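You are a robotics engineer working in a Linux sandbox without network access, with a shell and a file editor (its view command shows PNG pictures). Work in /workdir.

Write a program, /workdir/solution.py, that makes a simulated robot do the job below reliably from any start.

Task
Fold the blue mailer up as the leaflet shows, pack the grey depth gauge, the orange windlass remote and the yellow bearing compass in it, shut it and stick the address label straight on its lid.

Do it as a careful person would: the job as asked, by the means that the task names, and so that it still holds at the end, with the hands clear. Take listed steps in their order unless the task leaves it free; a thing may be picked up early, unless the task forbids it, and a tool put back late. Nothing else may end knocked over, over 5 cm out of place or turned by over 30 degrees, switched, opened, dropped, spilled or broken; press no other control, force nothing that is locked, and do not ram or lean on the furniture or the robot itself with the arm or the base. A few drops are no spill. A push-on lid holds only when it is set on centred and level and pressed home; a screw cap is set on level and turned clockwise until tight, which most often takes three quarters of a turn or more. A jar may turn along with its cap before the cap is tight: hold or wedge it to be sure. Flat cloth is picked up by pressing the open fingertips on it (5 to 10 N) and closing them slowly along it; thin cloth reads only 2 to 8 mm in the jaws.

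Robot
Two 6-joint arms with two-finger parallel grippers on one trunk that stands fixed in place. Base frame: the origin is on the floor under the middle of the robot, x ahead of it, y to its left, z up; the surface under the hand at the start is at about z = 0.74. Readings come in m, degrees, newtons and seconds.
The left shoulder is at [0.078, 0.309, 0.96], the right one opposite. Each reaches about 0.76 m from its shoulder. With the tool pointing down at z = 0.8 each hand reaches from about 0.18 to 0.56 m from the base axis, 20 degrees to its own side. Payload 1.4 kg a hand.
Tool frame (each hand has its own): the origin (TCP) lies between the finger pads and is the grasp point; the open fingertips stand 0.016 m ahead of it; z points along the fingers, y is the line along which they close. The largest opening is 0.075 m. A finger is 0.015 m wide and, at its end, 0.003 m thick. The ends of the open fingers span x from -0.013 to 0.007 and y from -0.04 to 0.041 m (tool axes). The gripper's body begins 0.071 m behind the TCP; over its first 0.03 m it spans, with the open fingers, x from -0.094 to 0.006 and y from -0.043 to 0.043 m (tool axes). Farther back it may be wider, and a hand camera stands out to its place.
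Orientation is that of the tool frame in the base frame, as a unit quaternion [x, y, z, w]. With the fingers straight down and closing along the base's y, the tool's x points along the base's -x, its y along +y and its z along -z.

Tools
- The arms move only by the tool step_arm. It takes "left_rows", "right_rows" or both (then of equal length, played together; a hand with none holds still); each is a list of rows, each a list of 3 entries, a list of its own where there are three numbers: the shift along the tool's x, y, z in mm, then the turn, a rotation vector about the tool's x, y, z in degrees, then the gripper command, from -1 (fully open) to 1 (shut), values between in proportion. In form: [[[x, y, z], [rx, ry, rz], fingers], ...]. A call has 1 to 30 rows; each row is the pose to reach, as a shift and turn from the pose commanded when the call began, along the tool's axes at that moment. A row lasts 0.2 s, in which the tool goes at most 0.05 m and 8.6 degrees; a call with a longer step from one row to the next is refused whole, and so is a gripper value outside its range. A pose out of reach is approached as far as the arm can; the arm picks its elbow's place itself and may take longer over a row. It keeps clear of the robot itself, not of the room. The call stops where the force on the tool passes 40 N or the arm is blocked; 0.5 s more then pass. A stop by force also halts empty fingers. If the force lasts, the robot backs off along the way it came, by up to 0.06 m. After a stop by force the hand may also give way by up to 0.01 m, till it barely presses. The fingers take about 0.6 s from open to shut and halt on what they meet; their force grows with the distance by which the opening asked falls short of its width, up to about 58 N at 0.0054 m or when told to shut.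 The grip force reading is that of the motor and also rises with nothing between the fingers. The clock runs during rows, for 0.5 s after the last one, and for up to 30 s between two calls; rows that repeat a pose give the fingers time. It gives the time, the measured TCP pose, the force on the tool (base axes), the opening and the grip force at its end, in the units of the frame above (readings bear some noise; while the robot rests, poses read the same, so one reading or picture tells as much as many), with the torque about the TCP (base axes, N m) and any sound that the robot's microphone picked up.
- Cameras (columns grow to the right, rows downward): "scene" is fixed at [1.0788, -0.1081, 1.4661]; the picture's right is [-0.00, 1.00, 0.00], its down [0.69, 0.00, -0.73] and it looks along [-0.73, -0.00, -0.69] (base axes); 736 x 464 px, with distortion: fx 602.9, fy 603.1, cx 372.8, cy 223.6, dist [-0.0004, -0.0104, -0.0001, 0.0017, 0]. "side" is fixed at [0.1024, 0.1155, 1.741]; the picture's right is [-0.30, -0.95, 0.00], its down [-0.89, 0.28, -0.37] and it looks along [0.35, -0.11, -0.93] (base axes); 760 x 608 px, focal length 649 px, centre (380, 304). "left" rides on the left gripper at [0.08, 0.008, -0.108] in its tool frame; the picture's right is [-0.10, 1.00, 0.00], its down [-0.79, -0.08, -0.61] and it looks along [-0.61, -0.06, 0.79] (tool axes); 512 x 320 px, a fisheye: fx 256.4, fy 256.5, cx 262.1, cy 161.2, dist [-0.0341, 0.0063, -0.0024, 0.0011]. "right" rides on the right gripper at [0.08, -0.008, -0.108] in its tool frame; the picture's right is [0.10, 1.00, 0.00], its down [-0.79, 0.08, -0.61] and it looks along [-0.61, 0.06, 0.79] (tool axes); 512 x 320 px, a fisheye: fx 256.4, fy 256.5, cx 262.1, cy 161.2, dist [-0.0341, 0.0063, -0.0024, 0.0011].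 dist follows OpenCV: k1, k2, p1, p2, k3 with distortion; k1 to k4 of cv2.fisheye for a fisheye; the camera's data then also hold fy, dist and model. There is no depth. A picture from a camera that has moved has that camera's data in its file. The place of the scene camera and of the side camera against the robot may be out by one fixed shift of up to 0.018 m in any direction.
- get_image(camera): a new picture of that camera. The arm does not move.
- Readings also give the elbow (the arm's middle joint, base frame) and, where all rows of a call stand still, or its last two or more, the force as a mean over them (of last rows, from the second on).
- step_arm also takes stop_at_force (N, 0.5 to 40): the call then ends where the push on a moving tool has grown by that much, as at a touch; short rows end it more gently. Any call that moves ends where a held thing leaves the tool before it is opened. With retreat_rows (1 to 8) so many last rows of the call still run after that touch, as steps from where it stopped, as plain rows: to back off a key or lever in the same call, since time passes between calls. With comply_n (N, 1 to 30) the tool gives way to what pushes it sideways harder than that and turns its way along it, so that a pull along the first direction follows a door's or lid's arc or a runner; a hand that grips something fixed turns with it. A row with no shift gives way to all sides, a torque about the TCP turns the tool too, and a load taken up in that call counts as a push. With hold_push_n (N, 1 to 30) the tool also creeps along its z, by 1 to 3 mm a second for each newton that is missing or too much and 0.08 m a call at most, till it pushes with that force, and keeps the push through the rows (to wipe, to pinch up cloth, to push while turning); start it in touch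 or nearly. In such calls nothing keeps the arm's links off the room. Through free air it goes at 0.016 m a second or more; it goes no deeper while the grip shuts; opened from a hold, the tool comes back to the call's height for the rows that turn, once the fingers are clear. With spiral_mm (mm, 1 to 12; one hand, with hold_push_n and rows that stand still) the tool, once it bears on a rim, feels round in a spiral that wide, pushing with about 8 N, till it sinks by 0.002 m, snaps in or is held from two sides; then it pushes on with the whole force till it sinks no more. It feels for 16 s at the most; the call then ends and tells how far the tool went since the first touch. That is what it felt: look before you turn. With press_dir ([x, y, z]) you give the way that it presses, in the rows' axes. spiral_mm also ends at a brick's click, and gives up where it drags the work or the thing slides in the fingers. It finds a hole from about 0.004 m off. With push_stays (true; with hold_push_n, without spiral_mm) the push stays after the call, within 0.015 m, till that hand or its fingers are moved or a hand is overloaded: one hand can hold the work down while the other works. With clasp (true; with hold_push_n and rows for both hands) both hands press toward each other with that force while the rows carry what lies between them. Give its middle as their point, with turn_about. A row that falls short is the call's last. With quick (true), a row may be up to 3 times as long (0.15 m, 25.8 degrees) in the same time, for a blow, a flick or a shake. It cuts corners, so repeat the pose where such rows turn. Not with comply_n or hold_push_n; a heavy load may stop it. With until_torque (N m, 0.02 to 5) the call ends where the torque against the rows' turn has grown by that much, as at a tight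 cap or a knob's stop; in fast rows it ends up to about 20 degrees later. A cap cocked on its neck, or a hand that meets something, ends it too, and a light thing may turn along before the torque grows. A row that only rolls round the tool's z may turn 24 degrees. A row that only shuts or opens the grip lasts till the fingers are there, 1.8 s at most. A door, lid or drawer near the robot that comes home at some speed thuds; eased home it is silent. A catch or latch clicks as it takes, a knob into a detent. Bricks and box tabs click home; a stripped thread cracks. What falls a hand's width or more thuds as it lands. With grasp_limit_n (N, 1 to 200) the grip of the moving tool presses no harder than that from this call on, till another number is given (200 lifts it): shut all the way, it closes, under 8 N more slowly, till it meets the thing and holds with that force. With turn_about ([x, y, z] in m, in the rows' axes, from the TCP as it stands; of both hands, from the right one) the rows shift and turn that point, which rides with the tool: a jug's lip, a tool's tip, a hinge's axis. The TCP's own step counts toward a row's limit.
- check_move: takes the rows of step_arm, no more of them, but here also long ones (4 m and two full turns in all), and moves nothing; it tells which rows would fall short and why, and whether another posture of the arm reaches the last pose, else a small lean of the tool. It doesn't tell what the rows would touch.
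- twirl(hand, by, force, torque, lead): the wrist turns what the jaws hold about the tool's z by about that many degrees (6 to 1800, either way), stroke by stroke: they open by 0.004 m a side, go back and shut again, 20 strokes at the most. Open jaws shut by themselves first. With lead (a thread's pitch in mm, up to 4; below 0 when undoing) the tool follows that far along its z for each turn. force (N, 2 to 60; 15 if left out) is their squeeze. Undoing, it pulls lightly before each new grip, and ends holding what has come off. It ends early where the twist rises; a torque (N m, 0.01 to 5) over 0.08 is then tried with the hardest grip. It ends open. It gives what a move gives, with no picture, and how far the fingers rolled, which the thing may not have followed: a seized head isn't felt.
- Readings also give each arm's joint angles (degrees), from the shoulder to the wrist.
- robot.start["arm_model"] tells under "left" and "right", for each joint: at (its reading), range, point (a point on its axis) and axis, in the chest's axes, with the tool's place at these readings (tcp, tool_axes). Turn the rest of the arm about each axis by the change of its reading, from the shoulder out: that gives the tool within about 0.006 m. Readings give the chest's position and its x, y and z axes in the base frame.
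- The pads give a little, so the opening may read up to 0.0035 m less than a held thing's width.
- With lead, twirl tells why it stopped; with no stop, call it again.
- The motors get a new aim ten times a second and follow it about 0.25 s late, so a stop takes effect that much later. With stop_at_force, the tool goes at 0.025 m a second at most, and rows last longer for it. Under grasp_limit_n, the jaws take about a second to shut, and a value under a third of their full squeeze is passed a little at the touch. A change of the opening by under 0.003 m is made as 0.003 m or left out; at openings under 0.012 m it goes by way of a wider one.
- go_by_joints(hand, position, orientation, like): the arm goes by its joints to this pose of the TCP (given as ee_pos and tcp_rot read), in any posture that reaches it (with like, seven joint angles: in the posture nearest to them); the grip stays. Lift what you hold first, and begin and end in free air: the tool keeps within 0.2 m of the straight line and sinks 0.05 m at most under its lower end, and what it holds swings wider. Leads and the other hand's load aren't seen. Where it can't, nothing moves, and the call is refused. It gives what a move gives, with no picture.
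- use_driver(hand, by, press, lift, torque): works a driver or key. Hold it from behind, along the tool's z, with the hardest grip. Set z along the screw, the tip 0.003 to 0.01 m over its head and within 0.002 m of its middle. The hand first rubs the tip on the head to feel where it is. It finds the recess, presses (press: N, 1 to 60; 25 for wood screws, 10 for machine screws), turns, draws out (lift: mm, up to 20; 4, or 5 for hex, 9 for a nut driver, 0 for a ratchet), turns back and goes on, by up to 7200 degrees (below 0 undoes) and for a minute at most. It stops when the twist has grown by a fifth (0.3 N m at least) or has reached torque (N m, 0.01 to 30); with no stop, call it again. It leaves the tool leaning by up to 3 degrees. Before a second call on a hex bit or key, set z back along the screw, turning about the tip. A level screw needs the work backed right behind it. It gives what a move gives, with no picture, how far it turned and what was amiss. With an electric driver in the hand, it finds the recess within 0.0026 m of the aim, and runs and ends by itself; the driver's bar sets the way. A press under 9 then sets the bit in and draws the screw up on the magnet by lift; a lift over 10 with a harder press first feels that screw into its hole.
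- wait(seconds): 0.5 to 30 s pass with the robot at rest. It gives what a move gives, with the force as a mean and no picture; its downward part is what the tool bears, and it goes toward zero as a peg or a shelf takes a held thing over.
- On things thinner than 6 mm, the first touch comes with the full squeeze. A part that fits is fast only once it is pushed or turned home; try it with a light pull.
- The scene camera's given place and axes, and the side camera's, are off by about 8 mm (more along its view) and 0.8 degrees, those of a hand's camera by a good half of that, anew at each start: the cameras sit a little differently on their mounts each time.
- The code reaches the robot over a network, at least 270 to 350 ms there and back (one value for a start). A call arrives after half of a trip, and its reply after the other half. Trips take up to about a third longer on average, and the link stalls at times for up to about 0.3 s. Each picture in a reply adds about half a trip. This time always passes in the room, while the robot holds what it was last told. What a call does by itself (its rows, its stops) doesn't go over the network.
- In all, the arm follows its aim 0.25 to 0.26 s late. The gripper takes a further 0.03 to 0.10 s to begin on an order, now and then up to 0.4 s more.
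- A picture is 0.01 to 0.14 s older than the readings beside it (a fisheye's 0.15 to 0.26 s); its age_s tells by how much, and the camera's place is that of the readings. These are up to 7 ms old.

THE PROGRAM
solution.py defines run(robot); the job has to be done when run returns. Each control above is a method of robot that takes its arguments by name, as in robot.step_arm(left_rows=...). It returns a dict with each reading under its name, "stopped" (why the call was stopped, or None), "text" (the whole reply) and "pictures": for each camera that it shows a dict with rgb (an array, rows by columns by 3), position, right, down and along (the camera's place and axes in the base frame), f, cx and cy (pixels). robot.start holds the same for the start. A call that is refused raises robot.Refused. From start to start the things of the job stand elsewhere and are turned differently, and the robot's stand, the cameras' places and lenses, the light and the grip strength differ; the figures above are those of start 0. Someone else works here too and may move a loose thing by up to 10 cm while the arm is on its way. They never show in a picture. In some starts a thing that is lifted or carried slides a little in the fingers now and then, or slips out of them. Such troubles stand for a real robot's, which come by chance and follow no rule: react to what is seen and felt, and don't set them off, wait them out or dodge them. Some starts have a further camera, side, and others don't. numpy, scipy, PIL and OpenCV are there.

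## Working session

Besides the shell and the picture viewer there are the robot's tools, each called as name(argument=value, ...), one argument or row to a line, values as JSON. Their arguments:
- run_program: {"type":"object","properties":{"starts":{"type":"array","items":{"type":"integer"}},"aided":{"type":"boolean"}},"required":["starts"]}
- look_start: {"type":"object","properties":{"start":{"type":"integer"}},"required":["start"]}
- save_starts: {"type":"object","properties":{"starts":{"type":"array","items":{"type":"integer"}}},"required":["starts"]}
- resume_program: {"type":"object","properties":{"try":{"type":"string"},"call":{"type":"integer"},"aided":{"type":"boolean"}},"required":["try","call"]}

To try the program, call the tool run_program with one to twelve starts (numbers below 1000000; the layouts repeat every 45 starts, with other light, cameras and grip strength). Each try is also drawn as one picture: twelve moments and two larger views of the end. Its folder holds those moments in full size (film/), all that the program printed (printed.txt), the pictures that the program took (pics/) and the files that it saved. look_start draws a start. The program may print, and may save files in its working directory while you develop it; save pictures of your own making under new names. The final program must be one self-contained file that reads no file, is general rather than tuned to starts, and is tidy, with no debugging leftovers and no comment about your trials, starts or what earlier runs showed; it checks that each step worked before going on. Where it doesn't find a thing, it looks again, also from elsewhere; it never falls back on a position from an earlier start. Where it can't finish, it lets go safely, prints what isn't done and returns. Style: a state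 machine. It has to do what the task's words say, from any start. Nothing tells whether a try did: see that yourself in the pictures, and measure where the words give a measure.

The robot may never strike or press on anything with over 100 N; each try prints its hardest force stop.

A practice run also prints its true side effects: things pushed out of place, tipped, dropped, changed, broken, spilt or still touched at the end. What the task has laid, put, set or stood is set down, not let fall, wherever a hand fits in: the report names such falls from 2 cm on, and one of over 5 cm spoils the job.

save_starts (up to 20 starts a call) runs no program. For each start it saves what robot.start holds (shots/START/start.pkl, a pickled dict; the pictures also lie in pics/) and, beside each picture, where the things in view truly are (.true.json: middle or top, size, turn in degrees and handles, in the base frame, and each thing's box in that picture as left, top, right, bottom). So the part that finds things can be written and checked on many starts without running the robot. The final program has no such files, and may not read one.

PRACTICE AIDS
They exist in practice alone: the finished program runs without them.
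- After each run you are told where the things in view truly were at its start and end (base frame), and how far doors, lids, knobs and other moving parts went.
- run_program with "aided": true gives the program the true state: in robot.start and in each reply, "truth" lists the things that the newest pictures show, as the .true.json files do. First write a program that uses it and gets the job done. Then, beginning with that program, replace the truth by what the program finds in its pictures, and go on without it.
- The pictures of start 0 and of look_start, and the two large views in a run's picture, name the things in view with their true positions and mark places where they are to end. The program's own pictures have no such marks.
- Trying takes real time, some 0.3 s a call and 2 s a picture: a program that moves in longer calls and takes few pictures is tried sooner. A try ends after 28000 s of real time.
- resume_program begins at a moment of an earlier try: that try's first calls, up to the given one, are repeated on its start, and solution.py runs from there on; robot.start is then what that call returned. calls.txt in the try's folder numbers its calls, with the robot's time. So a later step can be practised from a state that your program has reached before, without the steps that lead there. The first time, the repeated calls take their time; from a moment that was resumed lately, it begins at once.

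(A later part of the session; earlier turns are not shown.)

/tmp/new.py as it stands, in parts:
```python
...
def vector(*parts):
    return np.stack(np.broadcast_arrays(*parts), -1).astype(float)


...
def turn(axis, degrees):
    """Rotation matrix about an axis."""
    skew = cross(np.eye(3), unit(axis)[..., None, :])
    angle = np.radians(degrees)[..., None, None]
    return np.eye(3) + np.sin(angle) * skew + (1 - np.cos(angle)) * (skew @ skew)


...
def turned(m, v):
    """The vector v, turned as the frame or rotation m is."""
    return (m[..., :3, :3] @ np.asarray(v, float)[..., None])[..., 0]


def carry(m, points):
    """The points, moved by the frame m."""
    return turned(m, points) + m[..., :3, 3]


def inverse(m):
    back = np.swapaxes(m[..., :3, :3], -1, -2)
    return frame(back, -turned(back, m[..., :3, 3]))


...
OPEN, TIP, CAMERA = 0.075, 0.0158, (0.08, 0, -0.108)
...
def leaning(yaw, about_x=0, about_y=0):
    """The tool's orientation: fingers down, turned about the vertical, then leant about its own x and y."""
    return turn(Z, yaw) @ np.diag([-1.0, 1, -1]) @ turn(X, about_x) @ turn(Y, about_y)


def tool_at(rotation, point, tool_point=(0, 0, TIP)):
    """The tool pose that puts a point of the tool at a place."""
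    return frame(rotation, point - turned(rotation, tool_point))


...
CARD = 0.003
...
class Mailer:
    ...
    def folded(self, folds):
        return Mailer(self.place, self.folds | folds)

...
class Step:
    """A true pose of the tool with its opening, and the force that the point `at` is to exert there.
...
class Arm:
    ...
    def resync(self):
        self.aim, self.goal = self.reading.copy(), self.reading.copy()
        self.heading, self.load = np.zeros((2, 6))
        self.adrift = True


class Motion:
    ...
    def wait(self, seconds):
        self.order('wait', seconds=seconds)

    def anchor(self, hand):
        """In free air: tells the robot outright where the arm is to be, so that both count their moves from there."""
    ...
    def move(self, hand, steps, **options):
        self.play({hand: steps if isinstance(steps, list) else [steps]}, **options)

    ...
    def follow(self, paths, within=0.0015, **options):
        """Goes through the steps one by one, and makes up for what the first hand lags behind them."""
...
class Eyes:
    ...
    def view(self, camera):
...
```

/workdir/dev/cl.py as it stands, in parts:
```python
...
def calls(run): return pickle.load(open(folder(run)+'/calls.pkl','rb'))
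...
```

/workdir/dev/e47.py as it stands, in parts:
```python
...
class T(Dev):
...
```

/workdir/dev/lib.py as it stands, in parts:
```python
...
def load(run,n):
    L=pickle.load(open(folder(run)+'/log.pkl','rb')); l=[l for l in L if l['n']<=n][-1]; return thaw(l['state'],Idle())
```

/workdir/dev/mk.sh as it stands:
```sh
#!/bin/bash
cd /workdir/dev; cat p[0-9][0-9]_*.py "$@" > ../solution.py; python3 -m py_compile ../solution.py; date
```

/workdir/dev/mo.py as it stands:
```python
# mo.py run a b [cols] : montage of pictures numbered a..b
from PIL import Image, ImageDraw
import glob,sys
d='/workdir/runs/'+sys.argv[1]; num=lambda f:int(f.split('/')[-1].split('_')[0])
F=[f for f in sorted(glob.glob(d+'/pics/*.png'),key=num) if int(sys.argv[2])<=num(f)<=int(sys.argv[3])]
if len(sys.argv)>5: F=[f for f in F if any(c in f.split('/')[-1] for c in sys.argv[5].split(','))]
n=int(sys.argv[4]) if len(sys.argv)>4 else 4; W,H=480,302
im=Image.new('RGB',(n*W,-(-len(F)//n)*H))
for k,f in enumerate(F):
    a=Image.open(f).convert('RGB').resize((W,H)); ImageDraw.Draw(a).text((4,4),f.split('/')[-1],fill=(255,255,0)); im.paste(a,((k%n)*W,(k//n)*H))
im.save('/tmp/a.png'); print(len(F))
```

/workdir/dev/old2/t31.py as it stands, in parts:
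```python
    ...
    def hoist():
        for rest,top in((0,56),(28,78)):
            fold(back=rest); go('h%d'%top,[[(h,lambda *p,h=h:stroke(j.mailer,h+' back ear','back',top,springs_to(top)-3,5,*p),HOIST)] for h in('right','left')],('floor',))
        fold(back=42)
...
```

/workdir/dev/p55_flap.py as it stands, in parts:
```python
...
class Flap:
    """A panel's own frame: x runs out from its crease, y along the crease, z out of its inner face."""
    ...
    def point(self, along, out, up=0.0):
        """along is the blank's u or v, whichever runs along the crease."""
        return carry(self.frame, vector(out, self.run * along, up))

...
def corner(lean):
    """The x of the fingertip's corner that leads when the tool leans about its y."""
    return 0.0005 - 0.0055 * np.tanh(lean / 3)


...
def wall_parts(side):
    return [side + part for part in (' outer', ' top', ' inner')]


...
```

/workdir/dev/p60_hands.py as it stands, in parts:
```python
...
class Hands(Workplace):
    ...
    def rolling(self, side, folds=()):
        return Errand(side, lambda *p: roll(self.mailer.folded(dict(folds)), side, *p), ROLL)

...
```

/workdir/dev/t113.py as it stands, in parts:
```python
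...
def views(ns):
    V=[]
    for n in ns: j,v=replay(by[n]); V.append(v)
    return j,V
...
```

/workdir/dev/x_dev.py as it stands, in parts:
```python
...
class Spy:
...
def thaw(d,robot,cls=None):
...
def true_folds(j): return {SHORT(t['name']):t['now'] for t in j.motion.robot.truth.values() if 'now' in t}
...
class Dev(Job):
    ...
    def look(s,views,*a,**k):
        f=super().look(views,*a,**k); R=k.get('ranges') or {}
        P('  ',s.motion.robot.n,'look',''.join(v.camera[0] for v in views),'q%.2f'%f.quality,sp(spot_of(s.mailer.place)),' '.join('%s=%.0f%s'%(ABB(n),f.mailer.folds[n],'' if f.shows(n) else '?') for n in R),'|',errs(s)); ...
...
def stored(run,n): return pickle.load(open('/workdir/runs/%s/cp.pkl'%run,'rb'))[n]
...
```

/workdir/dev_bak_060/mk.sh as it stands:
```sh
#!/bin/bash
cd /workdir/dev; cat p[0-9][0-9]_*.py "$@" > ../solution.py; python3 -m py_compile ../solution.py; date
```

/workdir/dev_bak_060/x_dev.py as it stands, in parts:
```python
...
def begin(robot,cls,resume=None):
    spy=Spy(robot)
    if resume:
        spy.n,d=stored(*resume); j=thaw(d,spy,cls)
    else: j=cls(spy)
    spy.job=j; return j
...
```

```bash
cd /workdir/dev; python3 - <<'E'
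from lib import *
C=pickle.load(open('/workdir/runs/084_start135/calls.pkl','rb'))
for r in C:
    if 590<r['n']<614 or 675<r['n']<695:
        L=r['arms']['left']; m=inverse(r['place']); print(r['n'],r['args'].get('grasp_limit_n'),'tip',(1000*carry(m@L['pose'],(0.006,0,TIP))).round(),'meant',(1000*carry(m@L['meant'],(0.006,0,TIP))).round(),'palm',(1000*carry(m@L['pose'],(0.006,0,-.071))).round(),'meant',(1000*carry(m@L['meant'],(0.006,0,-.071))).round(),'op %.1f'%(1000*L['opening']),'F',L['force'].round(),'M',L['moment'])
E
sed -n 1,50p p20_model.py; python3 mo.py 084_start135 0 2000 6 | tail -1; ls ../runs/084_start135/pics/*.png | sed 's/.*\///' | sort -n | tr '\n' ' '
```

```text
592 11 tip [13. 99. 11.] meant [ 17. 100.   9.] palm [-34.  97.  84.] meant [-31.  97.  82.] op 9.0 F [-1.  1. 16.] M [-0.07, 0.0, 0.04]
594 None tip [ 16. 101.  15.] meant [ 17. 100.   9.] palm [-32.  98.  88.] meant [-31.  97.  82.] op 9.0 F [-1.  2.  3.] M [-0.14, 0.07, -0.01]
596 None tip [23. 99. 16.] meant [30. 98. 20.] palm [-37.  98.  79.] meant [-31.  97.  82.] op 14.0 F [ 2. -1. -2.] M [-0.02, 0.05, 0.03]
597 25 tip [ 23. 102.  14.] meant [ 30. 100.  16.] palm [-37. 100.  77.] meant [-31.  99.  78.] op 8.6 F [-0.  1.  0.] M [-0.06, 0.14, 0.06]
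599 6 tip [ 22. 101.  11.] meant [ 30. 100.  11.] palm [-38. 100.  74.] meant [-31.  99.  73.] op 8.6 F [-4.  3. 12.] M [-0.01, 0.2, 0.04]
601 6 tip [20. 99.  8.] meant [ 30. 100.   8.] palm [-39.  99.  71.] meant [-31.  99.  70.] op 8.6 F [-8.  8. 22.] M [-0.12, -0.03, -0.01]
603 6 tip [ 15. 100.  -2.] meant [ 30. 100.   6.] palm [-43. 100.  63.] meant [-31.  99.  68.] op 8.6 F [-7.  6. 28.] M [-0.09, 0.0, 0.02]
605 20 tip [19. 98.  3.] meant [ 30. 100.   6.] palm [-40.  94.  66.] meant [-31.  95.  67.] op 9.4 F [-5.  6. 26.] M [-0.52, 0.51, -0.13]
607 20 tip [20. 98.  3.] meant [ 30. 100.   6.] palm [-39.  92.  67.] meant [-31.  90.  66.] op 10.1 F [-4. 10. 27.] M [-1.19, 1.04, -0.52]
609 20 tip [ 20. 101.   4.] meant [ 30. 100.   6.] palm [-39.  97.  68.] meant [-31.  99.  68.] op 9.0 F [-1. -4. 25.] M [1.65, 1.55, 0.72]
611 None tip [ 27. 103.  13.] meant [ 30. 100.   6.] palm [-34. 100.  75.] meant [-31.  99.  68.] op 9.0 F [-2.  2.  3.] M [-0.11, -0.04, 0.0]
613 200 tip [30. 93. 91.] meant [30. 92. 88.] palm [-32.  91. 152.] meant [-31.  91. 150.] op 25.7 F [-0. -0.  0.] M [0.01, 0.01, 0.01]
676 None tip [ 18. 100.  13.] meant [ 17. 100.   9.] palm [-30.  98.  86.] meant [-31.  97.  81.] op 9.0 F [-2.  3.  3.] M [-0.09, 0.05, 0.0]
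678 None tip [25. 99. 15.] meant [30. 98. 20.] palm [-35.  98.  77.] meant [-31.  97.  82.] op 14.0 F [ 0. -1. -0.] M [-0.01, 0.05, 0.02]
679 25 tip [ 24. 101.  13.] meant [ 30. 100.  16.] palm [-35. 100.  76.] meant [-31.  99.  78.] op 8.6 F [-0.  1.  2.] M [-0.03, 0.16, 0.09]
681 6 tip [ 23. 100.  11.] meant [ 30. 100.  11.] palm [-36. 100.  74.] meant [-31.  99.  73.] op 8.6 F [-2.  1. 10.] M [0.19, 0.46, 0.09]
683 6 tip [ 21. 100.   7.] meant [ 30. 100.   8.] palm [-38.  99.  71.] meant [-31.  99.  70.] op 8.6 F [-0. -1. 22.] M [1.04, 1.52, 0.07]
685 6 tip [ 15. 100.  -2.] meant [ 30. 100.   6.] palm [-42. 100.  63.] meant [-31.  99.  68.] op 8.6 F [-2.  1. 28.] M [1.09, 1.49, 0.14]
687 20 tip [17. 97.  0.] meant [ 30. 100.   6.] palm [-41.  95.  65.] meant [-31.  95.  67.] op 9.0 F [-6.  8. 28.] M [-0.4, 0.69, -0.2]
689 20 tip [19. 98.  1.] meant [ 30. 100.   6.] palm [-39.  91.  66.] meant [-31.  90.  66.] op 10.1 F [-5.  7. 27.] M [-0.63, 1.06, -0.08]
691 20 tip [ 20. 100.   4.] meant [ 30. 100.   6.] palm [-39.  96.  68.] meant [-31.  99.  68.] op 9.0 F [-2. -4. 25.] M [1.48, 1.31, 0.67]
693 None tip [ 26. 102.  13.] meant [ 30. 100.   6.] palm [-34.  98.  75.] meant [-31.  99.  68.] op 9.0 F [-3. -1.  7.] M [0.95, 0.67, 0.66]


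# ---------------------------------------------------------------- the mailer
# Its own frame lies on the table under the middle of the floor panel: u (x) points to the
# back wall, v (y) to the left. Outlines are in mm, for the flat blank.

TABLE = 0.74
CARD = 0.003


def on_table(spot):
    """The frame at (x, y, yaw) on the table."""
    spot = np.asarray(spot, float)
    return frame(turn(Z, spot[..., 2]), vector(spot[..., 0], spot[..., 1], TABLE))


def spot_of(place):
    return vector(place[0, 3], place[1, 3], yaw_of(place))


def mirrored(half):
    return list(half) + [(u, -v) for u, v in reversed(half)]


def mailer_panels():
    """name: (parent, point on the crease, crease axis, outline)"""
    tuck = [(248.4, 87.5), (286, 87.5), (294.4, 85.8), (301.6, 81), (306.3, 74), (308, 65.5)]
    panels = {
        'floor': (None, (0, 0), Z, mirrored([(-61.5, 103.3), (61.5, 103.3)])),
        'front': ('floor', (-61.5, 0), Y, mirrored([(-128.3, 100), (-61.5, 100)])),
        'back': ('floor', (61.5, 0), -Y, mirrored([(61.5, 100), (128.5, 100)])),
        'lid': ('back', (128.5, 0), -Y, mirrored([(128.5, 92), (248.4, 92)])),
        'tuck': ('lid', (248.4, 0), -Y, mirrored(tuck)),
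    }
    ear = [(65, 100), (65, 155), (67.5, 157.5), (111, 157.5), (124, 133), (126.3, 100)]
    wing = [(130, 92), (133.5, 105), (144, 121), (161, 136.5), (182, 150.5), (221, 150.5), (241, 92)]
    for name, s in SIDE.items():
        for part, parent, crease, outline in (
                ('front ear', 'front', 100, [(-u, v) for u, v in ear]),
                ('back ear', 'back', 100, ear),
                ('outer', 'floor', 103.3, [(-63, 103.3), (-63, 170.3), (63, 170.3), (63, 103.3)]),
                ('top', name + ' outer', 170.3, [(-59, 170.3), (-59, 177.1), (59, 177.1), (59, 170.3)]),
                ('inner', name + ' top', 177.1, [(-58.5, 177.1), (-56.5, 242.5), (56.5, 242.5), (58.5, 177.1)]),
                ('wing', 'lid', 92, wing)):
            panels[name + ' ' + part] = (parent, (0, s * crease), s * X, [(u, s * v) for u, v in outline])
    result = {}
    for name, (parent, point, axis, outline) in panels.items():
        outline = np.array(outline, float) / 1000
        if cv2.contourArea(outline.astype(np.float32), oriented=True) < 0:
            outline = outline[::-1]
70
588_scene.png 591_left.png 592_scene.png 596_left.png 597_scene.png 622_scene.png 626_scene.png 628_scene.png 630_scene.png 632_scene.png 634_scene.png 636_scene.png 638_scene.png 640_scene.png 642_scene.png 644_scene.png 646_scene.png 648_scene.png 650_scene.png 653_scene.png 655_scene.png 657_scene.png 659_scene.png 661_scene.png 663_scene.png 665_scene.png 667_scene.png 669_left.png 670_scene.png 675_left.png 676_scene.png 703_scene.png 708_scene.png 710_scene.png 712_scene.png 714_scene.png 716_scene.png 718_scene.png 720_scene.png 722_scene.png 724_scene.png 726_scene.png 728_scene.png 730_scene.png 732_scene.png 735_scene.png 737_scene.png 739_scene.png 741_scene.png 743_scene.png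 745_scene.png 747_scene.png 749_scene.png 751_left.png 752_scene.png 755_left.png 757_left.png 758_scene.png 773_left.png 774_scene.png 776_left.png 779_left.png 780_scene.png 790_left.png 791_scene.png 793_left.png 796_left.png 797_scene.png 807_left.png 808_scene.png 
```

```bash
cd /workdir/dev; python3 - <<'E'
from lib import *
C=pickle.load(open('/workdir/runs/084_start135/calls.pkl','rb'))
for r in C:
    if 704<r['n']<720 or 726<r['n']<738:
        L=r['arms']['left']; print(r['n'],r['stack'][:3],'tip',(1000*carry(L['pose'],(0,0,TIP))).round(),'meant',(1000*carry(L['meant'],(0,0,TIP))).round(),'F',L['force'].round())
E
cat > e48.py <<'E'
PEEKED=set()
def show(j,tag):
    j.eyes.view('scene'); T=true_folds(j); a=j.arms['left']; m=inverse(j.mailer.place)
    print(tag,[T.get(n) for n in wall_parts('left')],'clicks',j.motion.clicks,'op %.0f'%(1000*a.opening),'F',turned(m,a.force).round(),'M',turned(m,np.array(j.motion.reply['left_moment'])).round(1),'tip',(1000*carry(m@a.pose,(0.006,0,TIP))).round(),'palm',(1000*carry(m@a.pose,(0.006,0,-.071))).round())
def run(robot):
    spy=Spy(robot,533); j=spy.job=thaw(stored('../dev/cp135',533)[1],spy); j.motion.wait(0.5)
    for a in j.arms.values(): a.resync(); a.grip=a.opening; a.trim=np.zeros(6); a.seen=np.zeros(6)
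    j.arms['right'].adrift=False
    j.hoist=object.__new__(Hoist); j.hoist.hand='right'; side='left'; outer,top,inner=wall_parts(side); M=j.motion
    M.anchor('left'); j.look(j.eyes.views('left','scene'),0.007,3)
    steps=j.begin([[j.rolling(side)]],None,{outer:3,inner:3})[1]
    M.move(side,steps['enter']+steps['bend'],speed=0.008,grasp_limit_n=200,slips=3); j.mailer=j.mailer.folded({top:54})
    M.move(side,steps['comb']+steps['squeeze'],speed=0.006,slips=3); M.move(side,steps['shut'][:2],speed=0.002,slips=3,grasp_limit_n=50); show(j,'shut')
    base,flip=Flap(j.mailer.folded({outer:0}),outer),1; lean,along=-51,0.036
    def step(above,opening=0.02,down=0.,inward=0.,cant=1,push=0.,on=0.):
        face=base.point(along,CARD/2-0.0098+push,0.0685+above-(TIP+0.071)*np.cos(np.radians(lean)))
        pose=tool_at(base.axes@turn(Y,-cant)@leaning(-90*flip,0,lean),face,vector(corner(lean),-flip*opening/2,TIP))
        return Step(pose,opening,-down*Z-inward*base.axes[:,0]+on*j.mailer.place[:3,0],carry(pose,(0.006,-flip*(opening/2-0.002),-0.071)))
    M.move(side,steps['again'][1:],speed=0.004,slips=3,grasp_limit_n=200); M.follow({side:[step(0.014,0.014),step(0.008,0.014)]},0.002,speed=0.004,rate=3,slips=3); show(j,'leant')
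    try:
        for k in (dict(above=.003,down=10),dict(down=22),dict(down=22,inward=5),dict(down=22,inward=10),dict(down=22,inward=10,cant=4),dict(down=22,inward=0,cant=4),dict(down=22,inward=10,cant=7),dict(down=22,inward=0,cant=-2),
                  dict(above=.008),dict(above=.008,push=.004,cant=-2),dict(above=.003,down=10,push=.004,cant=-2),dict(down=24,inward=8,push=.004,cant=-2),dict(down=24,inward=8,cant=2),dict(down=24,inward=8,cant=6),dict(down=24,inward=8,cant=10),
                  dict(down=24,inward=4,cant=3,on=8),dict(down=24,inward=4,cant=3,on=-8),dict(down=29,inward=10,cant=3),dict(down=29,inward=-4,cant=3),dict(down=29,inward=10,cant=3),dict(down=22,inward=6,cant=1,opening=.0105),dict(down=22,inward=6,cant=5,opening=.013)):
            M.move(side,[step(**dict(above=0)|k)]*2,speed=0.003,slips=3); show(j,str(k).replace("'",''))
            if M.clicks: break
    except Setback as e: print(e)
    M.move(side,[step(.006)]*2+[step(.08)],speed=0.01,slips=3); show(j,'left')
E
./mk.sh x_dev.py e48.py
```

```text
705 ['play', 'settle', 'approach'] tip [575. 170. 789.] meant [576. 168. 791.] F [ 3. -2. -0.]
706 ['play', 'settle', 'approach'] tip [576. 168. 793.] meant [576. 168. 791.] F [-3.  2.  0.]
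707 ['play', 'settle', 'approach'] tip [575. 168. 790.] meant [576. 168. 791.] F [ 1. -1. -0.]
708 ['play', 'move', 'run'] tip [576. 165. 767.] meant [576. 168. 771.] F [ 3. -2. 10.]
709 ['play', 'follow', 'run'] tip [562. 169. 765.] meant [568. 169. 771.] F [4. 0. 9.]
710 ['play', 'follow', 'run'] tip [562. 169. 766.] meant [568. 169. 771.] F [ 2. -1.  9.]
711 ['play', 'follow', 'run'] tip [562. 170. 766.] meant [568. 169. 771.] F [ 1.  1. 10.]
712 ['play', 'follow', 'run'] tip [553. 176. 767.] meant [561. 171. 771.] F [ 2. -2. 11.]
713 ['play', 'follow', 'run'] tip [551. 178. 767.] meant [561. 171. 771.] F [ 0.  0. 10.]
714 ['play', 'follow', 'run'] tip [552. 176. 768.] meant [561. 171. 771.] F [0. 0. 8.]
715 ['play', 'follow', 'run'] tip [551. 175. 768.] meant [554. 172. 771.] F [ 4. -2.  9.]
716 ['play', 'follow', 'run'] tip [549. 175. 767.] meant [546. 173. 771.] F [ 4. -0.  8.]
717 ['play', 'move', 'run'] tip [545. 176. 800.] meant [546. 173. 801.] F [-1.  2.  0.]
727 ['play', 'move', 'run'] tip [397. 193. 765.] meant [399. 192. 768.] F [-1.  1. 11.]
728 ['play', 'follow', 'run'] tip [376. 195. 766.] meant [386. 194. 768.] F [ 6. -1. 11.]
729 ['play', 'follow', 'run'] tip [376. 195. 766.] meant [386. 194. 768.] F [ 4. -0.  8.]
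730 ['play', 'follow', 'run'] tip [376. 195. 766.] meant [386. 194. 768.] F [ 4. -1.  8.]
731 ['play', 'follow', 'run'] tip [373. 196. 766.] meant [374. 196. 768.] F [ 4. -1.  7.]
732 ['play', 'follow', 'run'] tip [363. 197. 766.] meant [361. 198. 768.] F [ 5. -2.  8.]
733 ['play', 'follow', 'run'] tip [351. 198. 766.] meant [349. 199. 768.] F [ 4. -1.  7.]
734 ['play', 'move', 'run'] tip [349. 199. 799.] meant [349. 199. 798.] F [-0.  0. -0.]
737 ['play', 'move', 'travel'] tip [496. 177. 913.] meant [497. 177. 912.] F [-0.  1. -0.]
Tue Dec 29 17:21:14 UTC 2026
```

resume_program(
  try="082_start135",
  call=533,
  aided=true,
)

```text
start 135: the program ran to its end; ended at 1279 s after 30 calls; force stops 1, the hardest at 40 N; side effects: ml box right back ear is still touched; ml box left side is still touched; ml box left inner is still touched; picture: runs/085_start135/film.png
truly, at the start (base frame, m): blue mailer middle [0.36, -0.149, 0.741], turned -104.0 degrees; grey depth gauge middle [0.573, 0.156, 0.758], turned -101.0 degrees; blue mailer inside top [0.364, -0.15, 0.743], turned -104.0 degrees; orange windlass remote middle [0.484, 0.169, 0.758], turned -94.0 degrees; yellow bearing compass middle [0.4, 0.181, 0.758], turned -98.0 degrees; address label middle [0.46, -0.393, 0.815], turned -123.0 degrees; blue mailer right outer wall middle [0.327, -0.282, 0.741], turned to 0.0 degrees (shut 90.0, open 0.0); blue mailer front wall middle [0.268, -0.126, 0.741], turned to 0.0 degrees (shut 90.0, open 0.0); blue mailer back wall middle [0.452, -0.172, 0.741], turned to -0.0 degrees (shut 90.0, open 0.0); blue mailer right front ear middle [0.238, -0.25, 0.741], turned to -0.0 degrees (shut 90.0, open 0.0); blue mailer right wall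 top middle [0.318, -0.318, 0.741], turned to 0.0 degrees (shut 90.0, open 0.0); blue mailer right back ear middle [0.42, -0.295, 0.741], turned to 0.0 degrees (shut 90.0, open 0.0); blue mailer right inner wall middle [0.309, -0.353, 0.741], turned to 0.0 degrees (shut 90.0, open 0.0); blue mailer left outer wall middle [0.393, -0.016, 0.741], turned to 0.0 degrees (shut 90.0, open 0.0); blue mailer left front ear middle [0.299, -0.003, 0.741], turned to -0.0 degrees (shut 90.0, open 0.0); blue mailer left back ear middle [0.481, -0.048, 0.741], turned to 0.0 degrees (shut 90.0, open 0.0)
truly, at the end (base frame, m): blue mailer middle [0.389, -0.141, 0.746], turned -129.0 degrees; grey depth gauge middle [0.573, 0.156, 0.758], turned -101.0 degrees; orange windlass remote middle [0.484, 0.169, 0.758], turned -94.0 degrees; yellow bearing compass middle [0.4, 0.181, 0.758], turned -98.0 degrees; address label middle [0.46, -0.393, 0.815], turned -123.0 degrees; blue mailer left wall top middle [0.453, -0.062, 0.82], turned to 37.2 degrees (shut 90.0, open 0.0); blue mailer right back ear middle [0.352, -0.239, 0.774], turned to 93.4 degrees (shut 90.0, open 0.0); blue mailer left inner wall middle [0.437, -0.081, 0.799], turned to 99.7 degrees (shut 90.0, open 0.0); blue mailer left outer wall middle [0.454, -0.06, 0.784], turned to 87.9 degrees (shut 90.0, open 0.0); blue mailer left front ear middle [0.423, -0.041, 0.785], turned to 89.3 degrees (shut 90.0, open 0.0); blue mailer right front ear middle [0.296, -0.197, 0.776], turned to 86.8 degrees (shut 90.0, open 0.0); blue mailer right outer wall middle [0.303, -0.247, 0.742], turned to 2.0 degrees (shut 90.0, open 0.0); blue mailer right lid wing middle [0.364, -0.277, 0.869], turned to 0.0 degrees (shut 90.0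, open 0.0); blue mailer left lid wing middle [0.512, -0.096, 0.878], turned to -1.4 degrees (shut 90.0, open 0.0); blue mailer right wall top middle [0.28, -0.275, 0.742], turned to 0.2 degrees (shut 90.0, open 0.0); blue mailer back wall middle [0.436, -0.18, 0.78], turned to 91.2 degrees (shut 90.0, open 0.0)
truly, parts that move: blue mailer right outer wall turns from 90 (shut) to 0 (open) degrees: 0 at the start, 0 to 2 on the way, 2 at the end; blue mailer front wall turns from 90 (shut) to 0 (open) degrees: 0 at the start, 0 to 0 on the way, 0 at the end; blue mailer back wall turns from 90 (shut) to 0 (open) degrees: -0 at the start, -0 to 91.3 on the way, 91.2 at the end; blue mailer right front ear turns from 90 (shut) to 0 (open) degrees: -0 at the start, -0 to 86.8 on the way, 86.8 at the end; blue mailer right wall top turns from 90 (shut) to 0 (open) degrees: 0 at the start, 0 to 0.2 on the way, 0.2 at the end; blue mailer right back ear turns from 90 (shut) to 0 (open) degrees: 0 at the start, 0 to 95.5 on the way, 93.4 at the end; blue mailer right inner wall turns from 90 (shut) to 0 (open) degrees: 0 at the start, 0 to 0 on the way, 0 at the end; blue mailer left outer wall turns from 90 (shut) to 0 (open) degrees: 0 at the start, 0 to 90.4 on the way, 87.9 at the end
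shut [90.1, 0.8, 116.2] clicks 0 op 24 F [-5.  2. 10.] M [-0.6  0.  -0.2] tip [36. 92. 59.] palm [-17.  94. 127.]
leant [85.8, 33.8, 98.0] clicks 0 op 15 F [-2.  1.  5.] M [ 0.  0. -0.] tip [ 60. 100.  63.] palm [-13.  99. 109.]
{above: 0.003, down: 10} [83.1, 30.7, 97.8] clicks 0 op 20 F [-9.  0. 20.] M [-0.1 -0.  -0. ] tip [ 61. 101.  55.] palm [-13. 100. 101.]
stopped in row 4 (left hand): the force on the tool passed its limit at 40 N (the readings are from after the stop); the commanded pose is now the measured one
left [87.9, 37.2, 100.1] clicks 0 op 20 F [-0. -0. -2.] M [-0.1 -0.  -0. ] tip [ 18. 104.  69.] palm [-44. 103. 130.]
```

```bash
cd /workdir/dev; cat ../runs/085_start135/printed.txt | cut -c1-210 | head -12
```

```text
shut [90.1, 0.8, 116.2] clicks 0 op 24 F [-5.  2. 10.] M [-0.6  0.  -0.2] tip [36. 92. 59.] palm [-17.  94. 127.]
leant [85.8, 33.8, 98.0] clicks 0 op 15 F [-2.  1.  5.] M [ 0.  0. -0.] tip [ 60. 100.  63.] palm [-13.  99. 109.]
{above: 0.003, down: 10} [83.1, 30.7, 97.8] clicks 0 op 20 F [-9.  0. 20.] M [-0.1 -0.  -0. ] tip [ 61. 101.  55.] palm [-13. 100. 101.]
stopped in row 4 (left hand): the force on the tool passed its limit at 40 N (the readings are from after the stop); the commanded pose is now the measured one
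left [87.9, 37.2, 100.1] clicks 0 op 20 F [-0. -0. -2.] M [-0.1 -0.  -0. ] tip [ 18. 104.  69.] palm [-44. 103. 130.]
```

```bash
cd /workdir/dev; ls; cat z80_run.py; cat mk.sh
```

```text
bak_c
cl.py
cp118
cp135
dry
dry.py
dry_all.txt
e40.py
e41.py
e42.py
e43.py
e44.py
e45.py
e46.py
e47.py
e48.py
ed.py
edges.pkl
hyp.pkl
last.py
lay.py
lib.py
mk.sh
mo.py
mont.py
old
old2
p10_base.py
p15_body.py
p20_model.py
p25_view.py
p30_fit.py
p40_arm.py
p42_room.py
p44_things.py
p45_eyes.py
p50_work.py
p55_flap.py
p56_lid.py
p57_pack.py
p58_label.py
p60_hands.py
p70_job.py
pk.py
pr.sh
prof.out
prof.py
rp.py
rs.sh
sec.py
syn.py
t100.py
t101.py
t102.py
t103.py
t104.py
t105.py
t106.py
t107.py
t108.py
t109.py
t110.py
t111.py
t112.py
t113.py
t114.py
t115.py
t116.py
t117.py
t118.py
t120.py
t121.py
t122.py
t123.py
t124.py
t125.py
t36.py
t37.py
t38.py
t39.py
t40.py
t41.py
t42.py
t43.py
t44.py
t45.py
t46.py
t47.py
t48.py
t49.py
t50.py
t51.py
t52.py
t60.py
t61.py
t62.py
t63.py
t64.py
t65.py
t66.py
t67.py
t68.py
t69.py
t70.py
t71.py
t72.py
t80.py
t81.py
t82.py
t83.py
t84.py
t85.py
t86.py
t87.py
t88.py
t89.py
t90.py
t91.py
t92.py
t93.py
t94.py
t95.py
t96.py
t97.py
t98.py
t99.py
t_cal.py
things.pkl
tr.sh
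util.py
wet.py
x_dev.py
z80_run.py
zoom.py


def run(robot):
    job, state, visits, upset = Job(robot), 'survey', dict.fromkeys(STATES, 0), False
    while state != 'done':
        work, patience = STATES[state]
        visits[state] += 1
        if visits[state] > patience:
            job.give_up()
            print(f'Stopped at "{state}". Not done: {", ".join(job.left_to_do()) or "nothing"}.')
            return
        try:
            if upset:
                job.recover()
            state, upset = work(job), False
        except TROUBLES as setback:
            print(f'Setback at "{state}": {setback}')
            upset = True
    print('The mailer is folded, packed, shut and labelled.')
#!/bin/bash
cd /workdir/dev; cat p[0-9][0-9]_*.py "$@" > ../solution.py; python3 -m py_compile ../solution.py; date
```

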